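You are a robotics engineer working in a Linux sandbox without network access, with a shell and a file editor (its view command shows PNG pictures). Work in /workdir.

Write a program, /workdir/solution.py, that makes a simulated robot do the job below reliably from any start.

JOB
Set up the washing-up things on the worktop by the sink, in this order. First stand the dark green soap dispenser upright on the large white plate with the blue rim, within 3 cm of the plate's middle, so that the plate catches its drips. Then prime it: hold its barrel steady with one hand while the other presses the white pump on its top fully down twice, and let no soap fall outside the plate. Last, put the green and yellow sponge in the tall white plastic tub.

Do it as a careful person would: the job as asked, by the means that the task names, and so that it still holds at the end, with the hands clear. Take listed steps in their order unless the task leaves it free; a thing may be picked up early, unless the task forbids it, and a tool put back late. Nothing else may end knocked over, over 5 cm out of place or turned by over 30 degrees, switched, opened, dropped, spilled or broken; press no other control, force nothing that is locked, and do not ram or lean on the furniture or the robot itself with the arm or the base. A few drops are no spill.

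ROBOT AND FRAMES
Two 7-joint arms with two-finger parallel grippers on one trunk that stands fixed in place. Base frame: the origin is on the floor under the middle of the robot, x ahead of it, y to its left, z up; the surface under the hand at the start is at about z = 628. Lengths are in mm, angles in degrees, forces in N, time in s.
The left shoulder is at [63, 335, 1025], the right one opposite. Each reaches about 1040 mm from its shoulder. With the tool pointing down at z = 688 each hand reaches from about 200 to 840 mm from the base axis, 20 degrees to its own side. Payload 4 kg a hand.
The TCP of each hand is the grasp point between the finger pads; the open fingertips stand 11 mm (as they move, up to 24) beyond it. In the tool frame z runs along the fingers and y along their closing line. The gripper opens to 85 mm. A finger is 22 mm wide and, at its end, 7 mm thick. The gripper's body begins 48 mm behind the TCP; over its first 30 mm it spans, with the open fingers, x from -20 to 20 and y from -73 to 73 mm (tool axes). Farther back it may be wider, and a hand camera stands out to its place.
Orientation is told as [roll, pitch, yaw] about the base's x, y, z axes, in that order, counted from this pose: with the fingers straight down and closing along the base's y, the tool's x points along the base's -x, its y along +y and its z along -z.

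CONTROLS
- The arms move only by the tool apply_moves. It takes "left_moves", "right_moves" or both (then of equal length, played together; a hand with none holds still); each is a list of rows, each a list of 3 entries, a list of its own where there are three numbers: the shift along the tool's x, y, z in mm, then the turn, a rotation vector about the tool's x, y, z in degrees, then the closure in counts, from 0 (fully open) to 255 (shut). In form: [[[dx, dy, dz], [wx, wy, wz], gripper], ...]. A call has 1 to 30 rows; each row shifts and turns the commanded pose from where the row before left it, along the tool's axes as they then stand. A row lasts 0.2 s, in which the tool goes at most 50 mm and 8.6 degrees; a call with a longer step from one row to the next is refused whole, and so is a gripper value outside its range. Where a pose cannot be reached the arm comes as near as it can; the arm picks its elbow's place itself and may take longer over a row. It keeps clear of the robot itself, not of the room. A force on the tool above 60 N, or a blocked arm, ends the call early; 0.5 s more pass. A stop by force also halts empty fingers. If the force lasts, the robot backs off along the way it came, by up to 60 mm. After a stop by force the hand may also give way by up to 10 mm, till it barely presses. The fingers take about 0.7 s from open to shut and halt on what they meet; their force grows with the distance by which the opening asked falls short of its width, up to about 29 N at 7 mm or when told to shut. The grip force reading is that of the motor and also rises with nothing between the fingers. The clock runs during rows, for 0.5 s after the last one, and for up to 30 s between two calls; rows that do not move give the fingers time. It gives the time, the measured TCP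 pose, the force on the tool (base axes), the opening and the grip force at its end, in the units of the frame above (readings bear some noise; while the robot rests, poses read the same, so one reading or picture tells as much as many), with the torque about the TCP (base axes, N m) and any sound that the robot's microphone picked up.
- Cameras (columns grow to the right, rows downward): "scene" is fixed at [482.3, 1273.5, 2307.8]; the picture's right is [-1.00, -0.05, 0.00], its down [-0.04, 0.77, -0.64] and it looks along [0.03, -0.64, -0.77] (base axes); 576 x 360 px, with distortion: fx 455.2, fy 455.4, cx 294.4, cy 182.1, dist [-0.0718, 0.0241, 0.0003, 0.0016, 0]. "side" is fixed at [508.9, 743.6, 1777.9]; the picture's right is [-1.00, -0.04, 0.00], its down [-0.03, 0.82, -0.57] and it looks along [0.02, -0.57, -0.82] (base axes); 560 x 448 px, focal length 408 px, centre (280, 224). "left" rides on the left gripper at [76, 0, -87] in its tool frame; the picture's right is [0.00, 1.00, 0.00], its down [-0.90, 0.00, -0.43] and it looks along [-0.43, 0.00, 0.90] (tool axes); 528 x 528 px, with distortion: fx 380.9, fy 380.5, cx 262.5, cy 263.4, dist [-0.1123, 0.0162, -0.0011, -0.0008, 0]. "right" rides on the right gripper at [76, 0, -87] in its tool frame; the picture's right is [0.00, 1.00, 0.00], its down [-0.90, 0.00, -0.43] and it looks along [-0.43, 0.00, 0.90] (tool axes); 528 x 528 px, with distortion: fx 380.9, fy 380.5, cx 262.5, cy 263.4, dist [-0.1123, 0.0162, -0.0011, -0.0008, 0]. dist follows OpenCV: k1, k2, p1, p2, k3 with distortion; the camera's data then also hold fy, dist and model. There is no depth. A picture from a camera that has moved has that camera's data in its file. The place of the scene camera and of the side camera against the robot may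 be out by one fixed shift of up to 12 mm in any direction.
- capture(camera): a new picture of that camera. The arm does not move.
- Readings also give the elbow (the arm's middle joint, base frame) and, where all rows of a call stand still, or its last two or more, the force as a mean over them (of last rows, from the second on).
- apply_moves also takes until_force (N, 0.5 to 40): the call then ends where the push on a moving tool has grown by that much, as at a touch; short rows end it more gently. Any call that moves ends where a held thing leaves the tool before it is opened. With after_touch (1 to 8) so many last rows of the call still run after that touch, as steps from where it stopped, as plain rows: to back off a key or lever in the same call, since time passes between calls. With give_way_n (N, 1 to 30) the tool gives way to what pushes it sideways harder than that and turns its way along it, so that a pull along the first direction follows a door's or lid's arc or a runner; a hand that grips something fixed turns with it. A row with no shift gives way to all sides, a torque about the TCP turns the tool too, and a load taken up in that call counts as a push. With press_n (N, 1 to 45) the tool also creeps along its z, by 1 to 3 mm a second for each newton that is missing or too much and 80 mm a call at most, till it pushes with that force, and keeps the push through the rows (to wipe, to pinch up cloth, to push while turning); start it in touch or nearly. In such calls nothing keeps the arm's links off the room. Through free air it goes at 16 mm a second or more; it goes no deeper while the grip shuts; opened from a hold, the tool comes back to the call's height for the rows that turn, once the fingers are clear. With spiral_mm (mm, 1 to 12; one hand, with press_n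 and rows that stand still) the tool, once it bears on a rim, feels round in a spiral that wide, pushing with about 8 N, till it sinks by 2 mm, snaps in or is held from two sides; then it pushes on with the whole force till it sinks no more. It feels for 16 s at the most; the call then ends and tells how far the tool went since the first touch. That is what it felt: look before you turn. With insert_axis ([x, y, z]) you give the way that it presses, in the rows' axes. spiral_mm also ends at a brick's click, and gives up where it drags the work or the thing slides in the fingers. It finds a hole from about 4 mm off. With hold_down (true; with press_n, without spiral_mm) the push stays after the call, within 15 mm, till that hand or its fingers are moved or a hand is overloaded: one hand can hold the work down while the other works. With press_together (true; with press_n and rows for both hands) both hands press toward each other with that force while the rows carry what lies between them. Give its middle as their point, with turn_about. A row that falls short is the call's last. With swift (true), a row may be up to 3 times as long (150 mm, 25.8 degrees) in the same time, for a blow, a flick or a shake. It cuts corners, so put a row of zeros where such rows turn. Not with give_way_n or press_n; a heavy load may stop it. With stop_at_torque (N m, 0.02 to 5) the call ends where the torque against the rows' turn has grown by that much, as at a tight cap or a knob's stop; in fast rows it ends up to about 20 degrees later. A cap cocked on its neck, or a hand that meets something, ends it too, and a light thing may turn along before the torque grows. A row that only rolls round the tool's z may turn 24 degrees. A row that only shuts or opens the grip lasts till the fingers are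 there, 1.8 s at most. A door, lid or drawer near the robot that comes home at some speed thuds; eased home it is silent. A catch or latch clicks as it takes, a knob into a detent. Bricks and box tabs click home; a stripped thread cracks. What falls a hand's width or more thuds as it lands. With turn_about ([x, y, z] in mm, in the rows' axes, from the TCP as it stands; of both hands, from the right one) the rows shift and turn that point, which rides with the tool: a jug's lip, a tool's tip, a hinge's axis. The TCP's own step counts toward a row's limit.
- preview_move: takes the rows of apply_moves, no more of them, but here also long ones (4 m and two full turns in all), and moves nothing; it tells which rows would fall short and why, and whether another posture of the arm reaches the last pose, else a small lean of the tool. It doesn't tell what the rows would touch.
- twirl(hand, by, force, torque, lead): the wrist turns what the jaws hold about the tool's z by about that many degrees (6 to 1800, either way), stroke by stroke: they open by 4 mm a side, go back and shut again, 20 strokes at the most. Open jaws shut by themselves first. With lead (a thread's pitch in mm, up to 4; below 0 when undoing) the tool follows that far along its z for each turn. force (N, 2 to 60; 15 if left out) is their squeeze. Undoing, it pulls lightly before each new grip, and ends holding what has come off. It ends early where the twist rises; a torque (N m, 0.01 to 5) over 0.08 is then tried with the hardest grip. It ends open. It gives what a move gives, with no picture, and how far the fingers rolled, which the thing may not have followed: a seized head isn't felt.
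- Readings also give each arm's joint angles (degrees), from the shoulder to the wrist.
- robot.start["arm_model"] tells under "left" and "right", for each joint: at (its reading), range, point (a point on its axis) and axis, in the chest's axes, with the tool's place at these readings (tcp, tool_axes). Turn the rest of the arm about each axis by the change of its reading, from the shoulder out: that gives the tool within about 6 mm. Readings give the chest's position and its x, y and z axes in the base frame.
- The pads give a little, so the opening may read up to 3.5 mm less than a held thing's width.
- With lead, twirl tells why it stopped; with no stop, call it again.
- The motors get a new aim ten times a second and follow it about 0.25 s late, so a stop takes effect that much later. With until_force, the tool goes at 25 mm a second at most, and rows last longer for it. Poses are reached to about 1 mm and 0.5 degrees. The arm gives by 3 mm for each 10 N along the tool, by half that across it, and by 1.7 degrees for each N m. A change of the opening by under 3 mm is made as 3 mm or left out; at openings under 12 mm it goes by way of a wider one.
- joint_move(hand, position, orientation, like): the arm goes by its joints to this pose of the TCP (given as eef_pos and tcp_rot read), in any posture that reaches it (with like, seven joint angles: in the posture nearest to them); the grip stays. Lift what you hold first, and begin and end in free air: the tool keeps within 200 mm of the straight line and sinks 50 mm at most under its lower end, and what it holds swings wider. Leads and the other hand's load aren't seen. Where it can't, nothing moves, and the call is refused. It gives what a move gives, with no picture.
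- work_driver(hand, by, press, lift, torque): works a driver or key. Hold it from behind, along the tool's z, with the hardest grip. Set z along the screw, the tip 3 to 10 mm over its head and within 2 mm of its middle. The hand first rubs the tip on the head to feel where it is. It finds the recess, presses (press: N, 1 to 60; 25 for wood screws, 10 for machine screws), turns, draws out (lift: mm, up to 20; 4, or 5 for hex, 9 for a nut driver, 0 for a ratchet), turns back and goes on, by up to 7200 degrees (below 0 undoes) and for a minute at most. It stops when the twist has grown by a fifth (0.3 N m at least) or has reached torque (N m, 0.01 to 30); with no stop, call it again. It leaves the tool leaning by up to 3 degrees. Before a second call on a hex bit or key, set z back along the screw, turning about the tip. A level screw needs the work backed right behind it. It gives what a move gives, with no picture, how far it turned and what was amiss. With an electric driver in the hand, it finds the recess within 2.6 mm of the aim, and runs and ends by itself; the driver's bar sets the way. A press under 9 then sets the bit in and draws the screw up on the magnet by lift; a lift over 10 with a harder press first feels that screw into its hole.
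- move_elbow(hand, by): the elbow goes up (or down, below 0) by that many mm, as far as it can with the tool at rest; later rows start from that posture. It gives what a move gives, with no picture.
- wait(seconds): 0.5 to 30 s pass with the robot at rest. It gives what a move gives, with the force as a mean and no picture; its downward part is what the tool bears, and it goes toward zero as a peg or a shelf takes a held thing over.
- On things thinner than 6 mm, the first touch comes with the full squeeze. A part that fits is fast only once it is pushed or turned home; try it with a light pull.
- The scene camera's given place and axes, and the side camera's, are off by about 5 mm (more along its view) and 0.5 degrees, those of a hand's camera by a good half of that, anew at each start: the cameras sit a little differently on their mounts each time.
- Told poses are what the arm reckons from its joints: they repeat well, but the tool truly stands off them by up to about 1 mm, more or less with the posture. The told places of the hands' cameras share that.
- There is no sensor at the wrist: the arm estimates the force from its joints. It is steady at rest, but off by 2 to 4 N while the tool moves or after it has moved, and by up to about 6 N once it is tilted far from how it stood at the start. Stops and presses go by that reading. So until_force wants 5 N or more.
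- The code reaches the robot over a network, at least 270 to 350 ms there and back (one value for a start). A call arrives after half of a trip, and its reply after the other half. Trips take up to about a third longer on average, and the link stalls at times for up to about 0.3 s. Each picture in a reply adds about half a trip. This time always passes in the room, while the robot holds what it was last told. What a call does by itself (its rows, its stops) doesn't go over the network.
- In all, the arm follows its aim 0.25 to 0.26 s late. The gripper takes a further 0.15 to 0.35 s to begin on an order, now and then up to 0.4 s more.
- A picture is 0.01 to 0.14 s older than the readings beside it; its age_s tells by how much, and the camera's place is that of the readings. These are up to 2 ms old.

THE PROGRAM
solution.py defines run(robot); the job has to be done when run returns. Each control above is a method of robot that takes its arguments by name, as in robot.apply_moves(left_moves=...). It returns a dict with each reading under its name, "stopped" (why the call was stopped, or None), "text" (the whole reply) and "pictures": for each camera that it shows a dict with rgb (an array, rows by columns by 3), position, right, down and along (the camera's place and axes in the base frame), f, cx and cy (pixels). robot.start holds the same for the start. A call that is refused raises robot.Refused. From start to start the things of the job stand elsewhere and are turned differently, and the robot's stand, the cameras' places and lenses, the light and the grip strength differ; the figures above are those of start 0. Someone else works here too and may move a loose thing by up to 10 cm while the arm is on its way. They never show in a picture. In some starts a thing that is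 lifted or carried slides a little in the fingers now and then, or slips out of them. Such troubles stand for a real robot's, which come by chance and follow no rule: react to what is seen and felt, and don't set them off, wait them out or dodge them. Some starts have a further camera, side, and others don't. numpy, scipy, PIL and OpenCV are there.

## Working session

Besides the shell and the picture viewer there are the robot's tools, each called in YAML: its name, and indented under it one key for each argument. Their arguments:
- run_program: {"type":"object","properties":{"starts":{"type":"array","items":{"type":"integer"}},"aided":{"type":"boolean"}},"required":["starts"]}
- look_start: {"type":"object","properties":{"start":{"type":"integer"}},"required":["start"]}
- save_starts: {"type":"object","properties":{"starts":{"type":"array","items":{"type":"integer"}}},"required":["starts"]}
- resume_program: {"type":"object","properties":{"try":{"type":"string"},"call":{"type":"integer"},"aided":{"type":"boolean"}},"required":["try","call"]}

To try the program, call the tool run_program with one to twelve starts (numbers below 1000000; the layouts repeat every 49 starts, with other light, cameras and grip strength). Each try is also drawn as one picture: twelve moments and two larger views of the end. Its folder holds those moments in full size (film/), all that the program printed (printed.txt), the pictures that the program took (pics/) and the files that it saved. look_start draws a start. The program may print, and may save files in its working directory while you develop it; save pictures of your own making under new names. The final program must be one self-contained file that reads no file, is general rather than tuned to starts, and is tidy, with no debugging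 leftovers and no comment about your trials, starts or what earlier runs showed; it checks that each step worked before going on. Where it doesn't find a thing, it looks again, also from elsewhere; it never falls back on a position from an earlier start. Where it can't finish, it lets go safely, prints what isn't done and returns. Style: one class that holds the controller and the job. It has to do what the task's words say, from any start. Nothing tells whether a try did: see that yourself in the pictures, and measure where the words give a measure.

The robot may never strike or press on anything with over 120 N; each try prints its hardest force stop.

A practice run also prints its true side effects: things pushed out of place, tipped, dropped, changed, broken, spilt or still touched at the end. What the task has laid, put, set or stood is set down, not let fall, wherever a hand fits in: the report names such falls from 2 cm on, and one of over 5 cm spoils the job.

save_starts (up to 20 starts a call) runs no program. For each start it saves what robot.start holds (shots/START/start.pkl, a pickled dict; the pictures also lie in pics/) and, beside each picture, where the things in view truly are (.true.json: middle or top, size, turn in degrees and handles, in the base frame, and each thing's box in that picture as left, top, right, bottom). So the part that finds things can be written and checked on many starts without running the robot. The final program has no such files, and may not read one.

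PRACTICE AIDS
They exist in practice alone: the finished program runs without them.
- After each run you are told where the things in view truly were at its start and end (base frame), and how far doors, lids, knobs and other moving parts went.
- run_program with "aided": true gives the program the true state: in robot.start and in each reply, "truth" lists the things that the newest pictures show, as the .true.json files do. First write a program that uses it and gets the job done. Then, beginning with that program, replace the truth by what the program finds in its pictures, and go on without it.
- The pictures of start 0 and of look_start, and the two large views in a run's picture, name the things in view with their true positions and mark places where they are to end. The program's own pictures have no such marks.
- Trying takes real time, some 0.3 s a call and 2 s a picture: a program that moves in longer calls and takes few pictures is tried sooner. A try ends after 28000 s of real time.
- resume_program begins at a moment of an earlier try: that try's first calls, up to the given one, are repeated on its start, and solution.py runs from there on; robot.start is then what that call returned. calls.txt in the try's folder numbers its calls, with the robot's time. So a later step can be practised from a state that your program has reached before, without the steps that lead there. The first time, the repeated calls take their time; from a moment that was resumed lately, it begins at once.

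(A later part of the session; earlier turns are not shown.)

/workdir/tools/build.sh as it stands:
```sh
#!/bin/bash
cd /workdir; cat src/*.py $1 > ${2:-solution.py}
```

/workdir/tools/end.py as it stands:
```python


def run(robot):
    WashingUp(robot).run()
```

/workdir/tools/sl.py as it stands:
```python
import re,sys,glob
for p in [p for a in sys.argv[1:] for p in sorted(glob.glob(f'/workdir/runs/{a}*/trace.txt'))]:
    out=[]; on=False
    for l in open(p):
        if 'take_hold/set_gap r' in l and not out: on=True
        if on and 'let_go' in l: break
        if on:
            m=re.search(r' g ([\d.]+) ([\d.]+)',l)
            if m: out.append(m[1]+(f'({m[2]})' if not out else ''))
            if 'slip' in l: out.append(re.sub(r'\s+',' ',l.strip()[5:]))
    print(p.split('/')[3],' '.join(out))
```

run_program:
  starts: [1012,1022,1024,1025,1026,1027,1028,1029,1030,1031,1032,1033]

```text
start 1012: the program ran to its end; ended at 308 s after 127 calls; force stops 0; side effects: none; picture: runs/029_start1012/film.png
truly, at the start (base frame, mm): dish soap dispenser middle [753.0, -175.0, 875.0], turned -12.0 degrees; dinner plate middle [541.0, 132.0, 824.0], turned -180.0 degrees; soap pump middle [751.0, -184.0, 965.0], slid to -0.0 (shut 0.0, open 14.0); sponge middle [339.0, 291.0, 826.0]; white tub middle [755.0, 88.0, 875.0], turned -79.0 degrees; sink tap spout middle [692.0, -562.0, 1154.0], turned to 0.0 degrees (shut 0.0, open 60.0); muddy lime middle [385.0, 60.0, 829.0], turned -90.0 degrees; muddy lime middle [335.0, 0.0, 828.0], turned -90.0 degrees
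truly, at the end (base frame, mm): dish soap dispenser middle [541.0, 130.0, 879.0], turned 38.0 degrees; dinner plate middle [541.0, 132.0, 824.0], turned -180.0 degrees; soap pump middle [547.0, 123.0, 969.0], slid to -0.0 (shut 0.0, open 14.0); sponge middle [753.0, 90.0, 861.0]; white tub middle [755.0, 88.0, 875.0], turned -79.0 degrees; muddy lime middle [385.0, 60.0, 829.0], turned -90.0 degrees; tall glass middle [615.0, -31.0, 868.0], turned -90.0 degrees; bag of chayote middle [745.0, -120.0, 1234.0], turned -90.0 degrees; muddy lime middle [335.0, 0.0, 828.0], turned -90.0 degrees; bag of lemons middle [744.0, -298.0, 1236.0], turned -90.0 degrees; sink tap spout middle [692.0, -562.0, 1154.0], turned to 0.0 degrees (shut 0.0, open 60.0)
truly, parts that move: soap pump slides from 0 (shut) to 14 (open) mm: -0 at the start, -0 to 14 on the way, -0 at the end; sink tap spout turns from 0 (shut) to 60 (open) degrees: 0 at the start, 0 to 0 on the way, 0 at the end; sink tap lever turns from 0 (shut) to 40 (open) degrees: -0 at the start, -0 to -0 on the way, -0 at the end; top window-side drawer slides from 0 (shut) to 360 (open) mm: -0 at the start, -0 to -0 on the way, -0 at the end
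Stroke 1: the pump went down by 15.2 mm, to its stop.
Stroke 2: the pump went down by 15.0 mm, to its stop.
Done: the primed dispenser stands 2 mm from the plate's middle, and the sponge is in the tub.

start 1022: the program ran to its end; ended at 291 s after 126 calls; force stops 0; side effects: none; picture: runs/029_start1022/film.png
truly, at the start (base frame, mm): dish soap dispenser middle [782.0, -196.0, 875.0], turned 155.0 degrees; dinner plate middle [640.0, 315.0, 824.0], turned -172.0 degrees; soap pump middle [786.0, -188.0, 965.0], slid to -0.0 (shut 0.0, open 14.0); sponge middle [424.0, 293.0, 826.0]; white tub middle [755.0, 112.0, 875.0], turned -90.0 degrees; sink tap spout middle [692.0, -562.0, 1154.0], turned to 0.0 degrees (shut 0.0, open 60.0); muddy lime middle [370.0, 132.0, 828.0], turned -90.0 degrees; muddy lime middle [420.0, 192.0, 829.0], turned -90.0 degrees
truly, at the end (base frame, mm): dish soap dispenser middle [641.0, 317.0, 879.0], turned -163.0 degrees; dinner plate middle [640.0, 315.0, 824.0], turned -172.0 degrees; soap pump middle [639.0, 326.0, 969.0], slid to -0.0 (shut 0.0, open 14.0); sponge middle [760.0, 122.0, 861.0]; white tub middle [756.0, 111.0, 875.0], turned -90.0 degrees; opened fish sauce bottle cap middle [720.0, 610.0, 1004.0], turned -90.0 degrees; tall glass middle [650.0, 101.0, 868.0], turned -90.0 degrees; muddy lime middle [420.0, 192.0, 829.0], turned -90.0 degrees; opened fish sauce bottle middle [720.0, 610.0, 910.0], turned -90.0 degrees; bag of lemons middle [744.0, -298.0, 1236.0], turned -90.0 degrees; sink tap spout middle [692.0, -562.0, 1154.0], turned to 0.0 degrees (shut 0.0, open 60.0); dish brush middle [350.0, 510.0, 830.0], turned -85.0 degrees; muddy lime middle [370.0,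 132.0, 828.0], turned -90.0 degrees
truly, parts that move: soap pump slides from 0 (shut) to 14 (open) mm: -0 at the start, -0 to 14 on the way, -0 at the end; sink tap spout turns from 0 (shut) to 60 (open) degrees: 0 at the start, 0 to 0 on the way, 0 at the end; sink tap lever turns from 0 (shut) to 40 (open) degrees: -0 at the start, -0 to -0 on the way, -0 at the end; top window-side drawer slides from 0 (shut) to 360 (open) mm: -0 at the start, -0 to -0 on the way, -0 at the end
Stroke 1: the pump went down by 15.3 mm, to its stop.
Stroke 2: the pump went down by 15.1 mm, to its stop.
Done: the primed dispenser stands 2 mm from the plate's middle, and the sponge is in the tub.

start 1024: the program ran to its end; ended at 285 s after 125 calls; force stops 0; side effects: none; picture: runs/029_start1024/film.png
truly, at the start (base frame, mm): dish soap dispenser middle [759.0, -227.0, 875.0], turned -137.0 degrees; dinner plate middle [520.0, 284.0, 824.0], turned -90.0 degrees; soap pump middle [753.0, -220.0, 965.0], slid to -0.0 (shut 0.0, open 14.0); sponge middle [300.0, 154.0, 826.0]; white tub middle [730.0, 214.0, 875.0], turned 63.0 degrees; muddy lime middle [420.0, 144.0, 829.0], turned -90.0 degrees; muddy lime middle [370.0, 84.0, 828.0], turned -90.0 degrees; tall glass middle [650.0, 53.0, 868.0], turned -90.0 degrees; sink tap spout middle [692.0, -612.0, 1154.0], turned to 0.0 degrees (shut 0.0, open 60.0); dish brush middle [350.0, 460.0, 830.0], turned -85.0 degrees
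truly, at the end (base frame, mm): dish soap dispenser middle [517.0, 284.0, 879.0], turned -116.0 degrees; dinner plate middle [520.0, 284.0, 824.0], turned -90.0 degrees; soap pump middle [509.0, 288.0, 969.0], slid to -0.0 (shut 0.0, open 14.0); sponge middle [731.0, 213.0, 861.0]; white tub middle [730.0, 214.0, 875.0], turned 63.0 degrees; muddy lime middle [420.0, 144.0, 829.0], turned -90.0 degrees; dish brush middle [350.0, 460.0, 830.0], turned -85.0 degrees; muddy lime middle [370.0, 84.0, 828.0], turned -90.0 degrees; opened fish sauce bottle cap middle [720.0, 560.0, 1004.0], turned -90.0 degrees; tall glass middle [650.0, 53.0, 868.0], turned -90.0 degrees; bag of lemons middle [744.0, -348.0, 1236.0], turned -90.0 degrees; opened fish sauce bottle middle [720.0, 560.0, 910.0], turned -90.0 degrees; bag of chayote middle [745.0, -170.0, 1234.0], turned -90.0 degrees
truly, parts that move: soap pump slides from 0 (shut) to 14 (open) mm: -0 at the start, -0 to 14 on the way, -0 at the end; sink tap spout turns from 0 (shut) to 60 (open) degrees: 0 at the start, 0 to 0 on the way, 0 at the end; sink tap lever turns from 0 (shut) to 40 (open) degrees: -0 at the start, -0 to -0 on the way, -0 at the end
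Stroke 1: the pump went down by 14.3 mm, to its stop.
Stroke 2: the pump went down by 14.5 mm, to its stop.
Done: the primed dispenser stands 4 mm from the plate's middle, and the sponge is in the tub.

start 1025: the program ran to its end; ended at 318 s after 137 calls; force stops 0; side effects: none; picture: runs/029_start1025/film.png
truly, at the start (base frame, mm): dish soap dispenser middle [827.0, -172.0, 875.0], turned -7.0 degrees; dinner plate middle [610.0, 371.0, 824.0], turned 31.0 degrees; soap pump middle [826.0, -181.0, 965.0], slid to -0.0 (shut 0.0, open 14.0); sponge middle [336.0, 167.0, 826.0]; white tub middle [805.0, 30.0, 875.0], turned -90.0 degrees; muddy lime middle [470.0, 110.0, 829.0], turned -90.0 degrees; muddy lime middle [420.0, 50.0, 828.0], turned -90.0 degrees; bag of chayote middle [795.0, -120.0, 1234.0], turned -90.0 degrees; bag of lemons middle [794.0, -298.0, 1236.0], turned -90.0 degrees; dish brush middle [400.0, 510.0, 830.0], turned -85.0 degrees; tall glass middle [700.0, 19.0, 868.0], turned -90.0 degrees
truly, at the end (base frame, mm): dish soap dispenser middle [608.0, 373.0, 879.0], turned 126.0 degrees; dinner plate middle [610.0, 371.0, 824.0], turned 31.0 degrees; soap pump middle [615.0, 379.0, 969.0], slid to -0.0 (shut 0.0, open 14.0); sponge middle [809.0, 28.0, 861.0]; white tub middle [804.0, 31.0, 875.0], turned -91.0 degrees; opened fish sauce bottle cap middle [770.0, 610.0, 1004.0], turned -90.0 degrees; dish brush middle [400.0, 510.0, 830.0], turned -85.0 degrees; opened fish sauce bottle middle [770.0, 610.0, 910.0], turned -90.0 degrees; muddy lime middle [470.0, 110.0, 829.0], turned -90.0 degrees
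truly, parts that move: soap pump slides from 0 (shut) to 14 (open) mm: -0 at the start, -0 to 14 on the way, -0 at the end; sink tap spout turns from 0 (shut) to 60 (open) degrees: 0 at the start, 0 to 0 on the way, 0 at the end; sink tap lever turns from 0 (shut) to 40 (open) degrees: -0 at the start, -0 to -0 on the way, -0 at the end; top window-side drawer slides from 0 (shut) to 360 (open) mm: -0 at the start, -0 to -0 on the way, -0 at the end
Stroke 1: the pump went down by 14.1 mm, to its stop.
Stroke 2: the pump went down by 13.7 mm, to its stop.
Done: the primed dispenser stands 2 mm from the plate's middle, and the sponge is in the tub.

start 1026: the program ran to its end; ended at 330 s after 153 calls; force stops 0; side effects: none; picture: runs/029_start1026/film.png
truly, at the start (base frame, mm): dish soap dispenser middle [772.0, -501.0, 875.0], turned 145.0 degrees; dinner plate middle [587.0, 191.0, 824.0], turned 126.0 degrees; soap pump middle [777.0, -493.0, 965.0], slid to -0.0 (shut 0.0, open 14.0); sponge middle [296.0, 83.0, 826.0]; white tub middle [714.0, -91.0, 875.0], turned 2.0 degrees; bag of chayote middle [745.0, -170.0, 1234.0], turned -90.0 degrees; tall glass middle [602.0, -81.0, 868.0], turned -90.0 degrees; muddy lime middle [372.0, 10.0, 829.0], turned -90.0 degrees; bag of lemons middle [744.0, -348.0, 1236.0], turned -90.0 degrees; sink tap spout middle [692.0, -612.0, 1154.0], turned to 0.0 degrees (shut 0.0, open 60.0); muddy lime middle [322.0, -50.0, 828.0], turned -90.0 degrees
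truly, at the end (base frame, mm): dish soap dispenser middle [589.0, 194.0, 879.0], turned 174.0 degrees; dinner plate middle [587.0, 191.0, 824.0], turned 126.0 degrees; soap pump middle [590.0, 203.0, 969.0], slid to -0.0 (shut 0.0, open 14.0); sponge middle [719.0, -90.0, 861.0]; white tub middle [715.0, -88.0, 875.0], turned 1.0 degrees; muddy lime middle [372.0, 10.0, 829.0], turned -90.0 degrees; tall glass middle [602.0, -81.0, 868.0], turned -90.0 degrees; muddy lime middle [322.0, -50.0, 828.0], turned -90.0 degrees; bag of lemons middle [744.0, -348.0, 1236.0], turned -90.0 degrees; opened fish sauce bottle cap middle [720.0, 560.0, 1004.0], turned -90.0 degrees; bag of chayote middle [745.0, -170.0, 1234.0], turned -90.0 degrees; dish brush middle [350.0, 460.0, 830.0], turned -85.0 degrees
truly, parts that move: soap pump slides from 0 (shut) to 14 (open) mm: -0 at the start, -0 to 14 on the way, -0 at the end; sink tap spout turns from 0 (shut) to 60 (open) degrees: 0 at the start, 0 to 0 on the way, 0 at the end; sink tap lever turns from 0 (shut) to 40 (open) degrees: -0 at the start, -0 to -0 on the way, -0 at the end; top window-side drawer slides from 0 (shut) to 360 (open) mm: -0 at the start, -0 to -0 on the way, -0 at the end
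Stroke 1: the pump went down by 13.3 mm, to its stop.
Stroke 2: the pump went down by 14.1 mm, to its stop.
Done: the primed dispenser stands 4 mm from the plate's middle, and the sponge is in the tub.

start 1027: the program ran to its end; ended at 312 s after 141 calls; force stops 0; side effects: none; picture: runs/029_start1027/film.png
truly, at the start (base frame, mm): dish soap dispenser middle [769.0, -135.0, 875.0], turned 0.0 degrees; dinner plate middle [520.0, 400.0, 824.0], turned -90.0 degrees; soap pump middle [769.0, -145.0, 965.0], slid to -0.0 (shut 0.0, open 14.0); sponge middle [349.0, 103.0, 826.0]; white tub middle [745.0, 351.0, 875.0], turned -146.0 degrees; sink tap spout middle [692.0, -562.0, 1154.0], turned to 0.0 degrees (shut 0.0, open 60.0); muddy lime middle [370.0, 200.0, 828.0], turned -90.0 degrees; muddy lime middle [420.0, 260.0, 829.0], turned -90.0 degrees
truly, at the end (base frame, mm): dish soap dispenser middle [519.0, 399.0, 879.0], turned 110.0 degrees; dinner plate middle [520.0, 400.0, 824.0], turned -90.0 degrees; soap pump middle [528.0, 402.0, 969.0], slid to -0.0 (shut 0.0, open 14.0); sponge middle [745.0, 349.0, 861.0]; white tub middle [745.0, 351.0, 875.0], turned -146.0 degrees; muddy lime middle [420.0, 260.0, 829.0], turned -90.0 degrees; dish brush middle [350.0, 510.0, 830.0], turned -85.0 degrees; opened fish sauce bottle cap middle [720.0, 610.0, 1004.0], turned -90.0 degrees; muddy lime middle [370.0, 200.0, 828.0], turned -90.0 degrees; tall glass middle [650.0, 169.0, 868.0], turned -90.0 degrees; opened fish sauce bottle middle [720.0, 610.0, 910.0], turned -90.0 degrees; bag of lemons middle [744.0, -298.0, 1236.0], turned -90.0 degrees; sink tap spout middle [692.0, -562.0, 1154.0], turned to 0.0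 degrees (shut 0.0, open 60.0)
truly, parts that move: soap pump slides from 0 (shut) to 14 (open) mm: -0 at the start, -0 to 14 on the way, -0 at the end; sink tap spout turns from 0 (shut) to 60 (open) degrees: 0 at the start, 0 to 0 on the way, 0 at the end; sink tap lever turns from 0 (shut) to 40 (open) degrees: -0 at the start, -0 to -0 on the way, -0 at the end; top window-side drawer slides from 0 (shut) to 360 (open) mm: -0 at the start, -0 to -0 on the way, -0 at the end
Stroke 1: the pump went down by 14.2 mm, to its stop.
Stroke 2: the pump went down by 15.0 mm, to its stop.
Done: the primed dispenser stands 1 mm from the plate's middle, and the sponge is in the tub.

start 1028: the program ran to its end; ended at 272 s after 127 calls; force stops 0; side effects: none; picture: runs/029_start1028/film.png
truly, at the start (base frame, mm): dish soap dispenser middle [788.0, -107.0, 875.0], turned -178.0 degrees; dinner plate middle [520.0, 397.0, 824.0], turned -90.0 degrees; soap pump middle [788.0, -98.0, 965.0], slid to -0.0 (shut 0.0, open 14.0); sponge middle [513.0, 200.0, 826.0]; white tub middle [713.0, 295.0, 875.0], turned -27.0 degrees; muddy lime middle [370.0, 197.0, 828.0], turned -90.0 degrees; muddy lime middle [420.0, 257.0, 829.0], turned -90.0 degrees; tall glass middle [650.0, 166.0, 868.0], turned -90.0 degrees; bag of chayote middle [745.0, -70.0, 1234.0], turned -90.0 degrees; bag of lemons middle [744.0, -248.0, 1236.0], turned -90.0 degrees
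truly, at the end (base frame, mm): dish soap dispenser middle [517.0, 398.0, 879.0], turned -145.0 degrees; dinner plate middle [520.0, 397.0, 824.0], turned -90.0 degrees; soap pump middle [511.0, 405.0, 969.0], slid to -0.0 (shut 0.0, open 14.0); sponge middle [713.0, 292.0, 861.0]; white tub middle [713.0, 295.0, 875.0], turned -27.0 degrees; muddy lime middle [420.0, 257.0, 829.0], turned -90.0 degrees; dish brush middle [350.0, 560.0, 830.0], turned -85.0 degrees; muddy lime middle [370.0, 197.0, 828.0], turned -90.0 degrees; opened fish sauce bottle cap middle [720.0, 660.0, 1004.0], turned -90.0 degrees; sink tap spout middle [692.0, -512.0, 1154.0], turned to 0.0 degrees (shut 0.0, open 60.0); tall glass middle [650.0, 166.0, 868.0], turned -90.0 degrees; bag of lemons middle [744.0, -248.0, 1236.0], turned -90.0 degrees; opened fish sauce bottle middle [720.0, 660.0, 910.0], turned -90.0 degrees
truly, parts that move: soap pump slides from 0 (shut) to 14 (open) mm: -0 at the start, -0 to 14 on the way, -0 at the end; sink tap spout turns from 0 (shut) to 60 (open) degrees: 0 at the start, 0 to 0 on the way, 0 at the end; sink tap lever turns from 0 (shut) to 40 (open) degrees: -0 at the start, -0 to -0 on the way, -0 at the end
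Stroke 1: the pump went down by 14.2 mm, to its stop.
Stroke 2: the pump went down by 13.9 mm, to its stop.
Done: the primed dispenser stands 3 mm from the plate's middle, and the sponge is in the tub.

start 1029: the program ran to its end; ended at 325 s after 147 calls; force stops 0; side effects: none; picture: runs/029_start1029/film.png
truly, at the start (base frame, mm): dish soap dispenser middle [783.0, -135.0, 875.0], turned -92.0 degrees; dinner plate middle [553.0, 429.0, 824.0], turned 166.0 degrees; soap pump middle [774.0, -135.0, 965.0], slid to -0.0 (shut 0.0, open 14.0); sponge middle [327.0, 269.0, 826.0]; white tub middle [755.0, 179.0, 875.0], turned -90.0 degrees; muddy lime middle [420.0, 259.0, 829.0], turned -90.0 degrees; muddy lime middle [370.0, 199.0, 828.0], turned -90.0 degrees; bag of chayote middle [745.0, -120.0, 1234.0], turned -90.0 degrees; bag of lemons middle [744.0, -298.0, 1236.0], turned -90.0 degrees; dish brush middle [350.0, 510.0, 830.0], turned -85.0 degrees; tall glass middle [650.0, 168.0, 868.0], turned -90.0 degrees
truly, at the end (base frame, mm): dish soap dispenser middle [552.0, 429.0, 879.0], turned 166.0 degrees; dinner plate middle [553.0, 429.0, 824.0], turned 166.0 degrees; soap pump middle [554.0, 438.0, 969.0], slid to -0.0 (shut 0.0, open 14.0); sponge middle [757.0, 181.0, 861.0]; white tub middle [755.0, 179.0, 875.0], turned -90.0 degrees; opened fish sauce bottle cap middle [720.0, 610.0, 1004.0], turned -90.0 degrees; dish brush middle [350.0, 510.0, 830.0], turned -85.0 degrees; muddy lime middle [420.0, 259.0, 829.0], turned -90.0 degrees; opened fish sauce bottle middle [720.0, 610.0, 910.0], turned -90.0 degrees; tall glass middle [650.0, 168.0, 868.0], turned -90.0 degrees; muddy lime middle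 [370.0, 199.0, 828.0], turned -90.0 degrees; bag of lemons middle [744.0, -298.0, 1236.0], turned -90.0 degrees; sink tap spout middle [692.0, -562.0, 1154.0], turned to 0.0 degrees (shut 0.0, open 60.0); mung bean jar lid middle [710.0, 730.0, 915.0], turned -90.0 degrees
truly, parts that move: soap pump slides from 0 (shut) to 14 (open) mm: -0 at the start, -0 to 14 on the way, -0 at the end; sink tap spout turns from 0 (shut) to 60 (open) degrees: 0 at the start, 0 to 0 on the way, 0 at the end; sink tap lever turns from 0 (shut) to 40 (open) degrees: -0 at the start, -0 to -0 on the way, -0 at the end; tomato ketchup bottle flip lid turns from 0 (shut) to 150 (open) degrees: -0 at the start, -0 to -0 on the way, -0 at the end
Stroke 1: the pump went down by 14.6 mm, to its stop.
Stroke 2: the pump went down by 14.5 mm, to its stop.
Done: the primed dispenser stands 2 mm from the plate's middle, and the sponge is in the tub.

start 1030: the program ran to its end; ended at 304 s after 135 calls; force stops 0; side effects: none; picture: runs/029_start1030/film.png
truly, at the start (base frame, mm): dish soap dispenser middle [764.0, -160.0, 875.0], turned -154.0 degrees; dinner plate middle [582.0, 417.0, 824.0], turned 93.0 degrees; soap pump middle [760.0, -152.0, 965.0], slid to -0.0 (shut 0.0, open 14.0); sponge middle [290.0, 268.0, 826.0]; white tub middle [614.0, 17.0, 875.0], turned 174.0 degrees; muddy lime middle [420.0, 219.0, 829.0], turned -90.0 degrees; muddy lime middle [370.0, 159.0, 828.0], turned -90.0 degrees; sink tap spout middle [692.0, -562.0, 1154.0], turned to 0.0 degrees (shut 0.0, open 60.0); tall glass middle [650.0, 128.0, 868.0], turned -90.0 degrees; dish brush middle [350.0, 510.0, 830.0], turned -85.0 degrees
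truly, at the end (base frame, mm): dish soap dispenser middle [579.0, 417.0, 879.0], turned -138.0 degrees; dinner plate middle [582.0, 417.0, 824.0], turned 93.0 degrees; soap pump middle [573.0, 424.0, 969.0], slid to -0.0 (shut 0.0, open 14.0); sponge middle [614.0, 15.0, 861.0]; white tub middle [614.0, 17.0, 875.0], turned 174.0 degrees; opened fish sauce bottle cap middle [720.0, 610.0, 1004.0], turned -90.0 degrees; dish brush middle [350.0, 510.0, 830.0], turned -85.0 degrees; opened fish sauce bottle middle [720.0, 610.0, 910.0], turned -90.0 degrees; muddy lime middle [420.0, 219.0, 829.0], turned -90.0 degrees; bag of lemons middle [744.0, -298.0, 1236.0], turned -90.0 degrees; tall glass middle [650.0, 128.0, 868.0], turned -90.0 degrees; sink tap spout middle [692.0, -562.0, 1154.0], turned to 0.0 degrees (shut 0.0, open 60.0); mung bean jar lid middle [710.0, 730.0, 915.0], turned -90.0 degrees; muddy lime middle [370.0, 159.0, 828.0], turned -90.0 degrees
truly, parts that move: soap pump slides from 0 (shut) to 14 (open) mm: -0 at the start, -0 to 14 on the way, -0 at the end; sink tap spout turns from 0 (shut) to 60 (open) degrees: 0 at the start, 0 to 0 on the way, 0 at the end; sink tap lever turns from 0 (shut) to 40 (open) degrees: -0 at the start, -0 to -0 on the way, -0 at the end; top window-side drawer slides from 0 (shut) to 360 (open) mm: -0 at the start, -0 to -0 on the way, -0 at the end; tomato ketchup bottle flip lid turns from 0 (shut) to 150 (open) degrees: -0 at the start, -0 to -0 on the way, -0 at the end; left window handle turns from 0 (shut) to 90 (open) degrees: 0 at the start, 0 to 0 on the way, 0 at the end
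Stroke 1: the pump went down by 14.9 mm, to its stop.
Stroke 2: the pump went down by 14.9 mm, to its stop.
Done: the primed dispenser stands 4 mm from the plate's middle, and the sponge is in the tub.

start 1031: the program ran to its end; ended at 351 s after 156 calls; force stops 0; side effects: none; picture: runs/029_start1031/film.png
truly, at the start (base frame, mm): dish soap dispenser middle [783.0, -209.0, 875.0], turned 178.0 degrees; dinner plate middle [479.0, 200.0, 824.0], turned -90.0 degrees; soap pump middle [783.0, -200.0, 965.0], slid to -0.0 (shut 0.0, open 14.0); sponge middle [289.0, 120.0, 826.0]; white tub middle [686.0, 221.0, 875.0], turned 158.0 degrees; bag of chayote middle [745.0, -120.0, 1234.0], turned -90.0 degrees; bag of lemons middle [744.0, -298.0, 1236.0], turned -90.0 degrees; muddy lime middle [379.0, 60.0, 829.0], turned -90.0 degrees; muddy lime middle [329.0, 0.0, 828.0], turned -90.0 degrees; tall glass middle [609.0, -31.0, 868.0], turned -90.0 degrees
truly, at the end (base frame, mm): dish soap dispenser middle [477.0, 198.0, 879.0], turned -170.0 degrees; dinner plate middle [479.0, 200.0, 824.0], turned -90.0 degrees; soap pump middle [476.0, 207.0, 969.0], slid to -0.0 (shut 0.0, open 14.0); sponge middle [690.0, 220.0, 861.0]; white tub middle [686.0, 221.0, 875.0], turned 158.0 degrees; muddy lime middle [379.0, 60.0, 829.0], turned -90.0 degrees; muddy lime middle [329.0, 0.0, 828.0], turned -90.0 degrees; tall glass middle [609.0, -31.0, 868.0], turned -90.0 degrees; bag of lemons middle [744.0, -298.0, 1236.0], turned -90.0 degrees; dish brush middle [350.0, 510.0, 830.0], turned -85.0 degrees; sink tap spout middle [692.0, -562.0, 1154.0], turned to 0.0 degrees (shut 0.0, open 60.0)
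truly, parts that move: soap pump slides from 0 (shut) to 14 (open) mm: -0 at the start, -0 to 14 on the way, -0 at the end; sink tap spout turns from 0 (shut) to 60 (open) degrees: 0 at the start, 0 to 0 on the way, 0 at the end; sink tap lever turns from 0 (shut) to 40 (open) degrees: -0 at the start, -0 to -0 on the way, -0 at the end; top window-side drawer slides from 0 (shut) to 360 (open) mm: -0 at the start, -0 to -0 on the way, -0 at the end
Setback: the dispenser is no longer where it was.
Stroke 1: the pump went down by 14.4 mm, to its stop.
Stroke 2: the pump went down by 14.4 mm, to its stop.
Done: the primed dispenser stands 3 mm from the plate's middle, and the sponge is in the tub.

start 1032: the program ran to its end; ended at 296 s after 133 calls; force stops 0; side effects: none; picture: runs/029_start1032/film.png
truly, at the start (base frame, mm): dish soap dispenser middle [764.0, -154.0, 875.0], turned -134.0 degrees; dinner plate middle [587.0, 340.0, 824.0], turned -179.0 degrees; soap pump middle [757.0, -148.0, 965.0], slid to -0.0 (shut 0.0, open 14.0); sponge middle [284.0, 208.0, 826.0]; white tub middle [755.0, 55.0, 875.0], turned -90.0 degrees; muddy lime middle [420.0, 135.0, 829.0], turned -90.0 degrees; bag of chayote middle [745.0, -120.0, 1234.0], turned -90.0 degrees; muddy lime middle [370.0, 75.0, 828.0], turned -90.0 degrees; bag of lemons middle [744.0, -298.0, 1236.0], turned -90.0 degrees
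truly, at the end (base frame, mm): dish soap dispenser middle [586.0, 338.0, 879.0], turned -127.0 degrees; dinner plate middle [587.0, 340.0, 824.0], turned -179.0 degrees; soap pump middle [578.0, 344.0, 969.0], slid to -0.0 (shut 0.0, open 14.0); sponge middle [755.0, 55.0, 861.0]; white tub middle [755.0, 55.0, 875.0], turned -90.0 degrees; opened fish sauce bottle cap middle [720.0, 610.0, 1004.0], turned -90.0 degrees; muddy lime middle [420.0, 135.0, 829.0], turned -90.0 degrees; dish brush middle [350.0, 510.0, 830.0], turned -85.0 degrees; opened fish sauce bottle middle [720.0, 610.0, 910.0], turned -90.0 degrees; bag of lemons middle [744.0, -298.0, 1236.0], turned -90.0 degrees; tall glass middle [650.0, 44.0, 868.0], turned -90.0 degrees; sink tap spout middle [692.0, -562.0, 1154.0], turned to 0.0 degrees (shut 0.0, open 60.0); muddy lime middle [370.0, 75.0, 828.0], turned -90.0 degrees
truly, parts that move: soap pump slides from 0 (shut) to 14 (open) mm: -0 at the start, -0 to 14 on the way, -0 at the end; sink tap spout turns from 0 (shut) to 60 (open) degrees: 0 at the start, 0 to 0 on the way, 0 at the end; sink tap lever turns from 0 (shut) to 40 (open) degrees: -0 at the start, -0 to -0 on the way, -0 at the end; top window-side drawer slides from 0 (shut) to 360 (open) mm: -0 at the start, -0 to -0 on the way, -0 at the end
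Stroke 1: the pump went down by 15.0 mm, to its stop.
Stroke 2: the pump went down by 15.0 mm, to its stop.
Done: the primed dispenser stands 2 mm from the plate's middle, and the sponge is in the tub.

start 1033: the program ran to its end; ended at 318 s after 143 calls; force stops 0; side effects: none; picture: runs/029_start1033/film.png
truly, at the start (base frame, mm): dish soap dispenser middle [749.0, -137.0, 875.0], turned 170.0 degrees; dinner plate middle [538.0, 439.0, 824.0], turned -98.0 degrees; soap pump middle [751.0, -128.0, 965.0], slid to -0.0 (shut 0.0, open 14.0); sponge middle [298.0, 264.0, 826.0]; white tub middle [725.0, 214.0, 875.0], turned -86.0 degrees; muddy lime middle [420.0, 176.0, 829.0], turned -90.0 degrees; sink tap spout middle [692.0, -562.0, 1154.0], turned to 0.0 degrees (shut 0.0, open 60.0); muddy lime middle [370.0, 116.0, 828.0], turned -90.0 degrees; dish brush middle [350.0, 510.0, 830.0], turned -85.0 degrees; tall glass middle [650.0, 85.0, 868.0], turned -90.0 degrees
truly, at the end (base frame, mm): dish soap dispenser middle [538.0, 440.0, 879.0], turned -127.0 degrees; dinner plate middle [538.0, 439.0, 824.0], turned -98.0 degrees; soap pump middle [531.0, 445.0, 969.0], slid to -0.0 (shut 0.0, open 14.0); sponge middle [725.0, 215.0, 861.0]; white tub middle [725.0, 214.0, 875.0], turned -86.0 degrees; opened fish sauce bottle cap middle [720.0, 610.0, 1004.0], turned -90.0 degrees; dish brush middle [350.0, 510.0, 830.0], turned -85.0 degrees; opened fish sauce bottle middle [720.0, 610.0, 910.0], turned -90.0 degrees; muddy lime middle [420.0, 176.0, 829.0], turned -90.0 degrees; bag of lemons middle [744.0, -298.0, 1236.0], turned -90.0 degrees; sink tap spout middle [692.0, -562.0, 1154.0], turned to 0.0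 degrees (shut 0.0, open 60.0); mung bean jar lid middle [710.0, 730.0, 915.0], turned -90.0 degrees
truly, parts that move: soap pump slides from 0 (shut) to 14 (open) mm: -0 at the start, -0 to 14 on the way, -0 at the end; sink tap spout turns from 0 (shut) to 60 (open) degrees: 0 at the start, 0 to 0 on the way, 0 at the end; sink tap lever turns from 0 (shut) to 40 (open) degrees: -0 at the start, -0 to -0 on the way, -0 at the end; top window-side drawer slides from 0 (shut) to 360 (open) mm: -0 at the start, -0 to -0 on the way, -0 at the end; tomato ketchup bottle flip lid turns from 0 (shut) to 150 (open) degrees: -0 at the start, -0 to -0 on the way, -0 at the end; left window handle turns from 0 (shut) to 90 (open) degrees: 0 at the start, 0 to 0 on the way, 0 at the end; left kitchen window turns from 0 (shut) to 80 (open) degrees: 0 at the start, 0 to 0 on the way, 0 at the end
Setback: the dispenser is no longer where it was.
Stroke 1: the pump went down by 15.0 mm, to its stop.
Stroke 2: the pump went down by 14.6 mm, to its stop.
Done: the primed dispenser stands 2 mm from the plate's middle, and the sponge is in the tub.
```

```bash
cd /workdir; for s in 1031 1033; do echo $s; grep "find dispenser\|RECOVER" runs/029_start$s/trace.txt | cut -c1-110; done; python tools/sl.py 029 | cut -c1-200; tools/build.sh tools/end.py; md5sum solution.py; grep -cE "open\(|pickle|truth|imwrite" solution.py; cp solution.py out/final_v2.py
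```

```text
1031
  find dispenser True [ 783.1 -209.   814. ] [0.74, 0.72] (86, array([0., 0., 1.]))
  find dispenser True [ 765.  -188.6  814. ] [0.83, 0.83] (12, array([0., 0., 1.]))
RECOVER the dispenser is no longer where it was stand_dispenser/grip_barrel
  find dispenser True [ 762.4 -185.7  814. ] [0.76, 0.79] (86, array([0., 0., 1.]))
1033
  find dispenser True [ 747.5 -137.8  814. ] [0.71, 0.74] (80, array([0., 0., 1.]))
  find dispenser True [ 761.2 -207.3  814. ] [0.87, 0.87] (126, array([0., 0., 1.]))
RECOVER the dispenser is no longer where it was stand_dispenser/grip_barrel
  find dispenser True [ 759.9 -208.2  814. ] [0.8, 0.82] (82, array([0., 0., 1.]))
029_start1012 72.5(39.7) 72.5 [ 0.5 -0.3 1.2] 0.77 hang 64.8 True 72.5 72.5 72.5 72.5 72.5 [ 0.9 -1. 1.7] 0.74 hang 64.3 True 72.5 72.5 72.5
029_start1022 72.8(28.2) 72.8 [-0.4 0.5 -1.2] 0.83 hang 65.9 True 72.8 72.8 72.8 72.8 72.8 [ 0.7 0.2 -1.2] 0.82 hang 64.8 True 72.8 72.8 72.8
029_start1024 72.4(28.6) 72.4 [ 1.7 -1.2 2.4] 0.79 hang 65.2 True 72.4 72.4 72.4 72.4 72.4 [-2.8 0.9 2.5] 0.82 hang 69.9 True 72.4 72.4 72.4
029_start1025 72.7(19.4) 72.7 [ 0.3 -0.9 -0.8] 0.78 hang 65.0 True 72.7 72.7 72.7 72.7 72.7 [ 0.7 -1.3 -0.1] 0.74 hang 64.1 True 72.7 72.7 72.7
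029_start1026 72.4(32.9) 72.4 [ 0.7 2.7 -0.3] 0.83 hang 73.5 True 72.4 72.4 72.4 72.4 72.4 72.4 72.4 [1.4 3.5 0.9] 0.76 hang 73.2 True 72.4 72.4 72.4
029_start1027 73.2(33.3) 73.2 [-0.6 0.5 -0.7] 0.8 hang 66.2 True 73.2 73.2 73.2 73.2 73.2 [ 0.3 -0.3 2. ] 0.74 hang 65.7 True 73.2 73.2 73.2
029_start1028 73.3(22.2) 73.3 [ 2.6 -0.3 1.1] 0.78 hang 63.3 True 73.3 73.3 73.3 73.3 73.3 [3.3 0.5 2.8] 0.72 hang 64.0 True 73.3 73.3 73.3
029_start1029 72.4(42.7) 72.4 [0.1 3.3 2. ] 0.71 hang 79.9 True 72.4 72.4 72.4 72.4 72.4 [-2.7 4.9 3.6] 0.74 hang 83.8 True 72.4 72.1 72.1
029_start1030 72.9(32.7) 72.9 [ 0.8 -1.9 0.5] 0.79 hang 63.9 True 72.9 72.9 72.9 72.9 72.9 72.9 72.9 [ 0.9 -2.1 0.6] 0.79 hang 63.8 True 72.9 72.9 72.9
029_start1031 73.2(29.7) 73.2 [ 0.8 -0.4 0.4] 0.83 hang 63.3 True 72.8 [-5.1 2. 0.7] 0.82 hang 69.6 True 72.8 72.8 72.8 72.5 [-6.7 4.8 1.5] 0.72 hang 73.0 True 72.5 [-6.9 3.6 1.7] 0.72 hang 72.9 True 
029_start1032 72.8(38.5) 72.8 [-0.2 -0.1 -0.9] 0.85 hang 64.9 True 72.5 [-6.3 1.2 0.5] 0.71 hang 70.5 True 72.5 72.5 72.5 72.5 [-5.7 1.2 0.8] 0.79 hang 70.6 True 72.5 72.5 72.5
029_start1033 73.1(21.9) 73.1 [ 2.3 -1.7 3.5] 0.77 hang 63.8 True 72.4 [-2.8 1.5 3. ] 0.76 hang 69.3 True 72.4 72.4 72.4 72.4 72.4 [-2.8 -0.7 3. ] 0.67 hang 68.9 True 72.4 72.4 72.4
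f9e0719c357ca54bbaa94d216b01d460  solution.py
0
```

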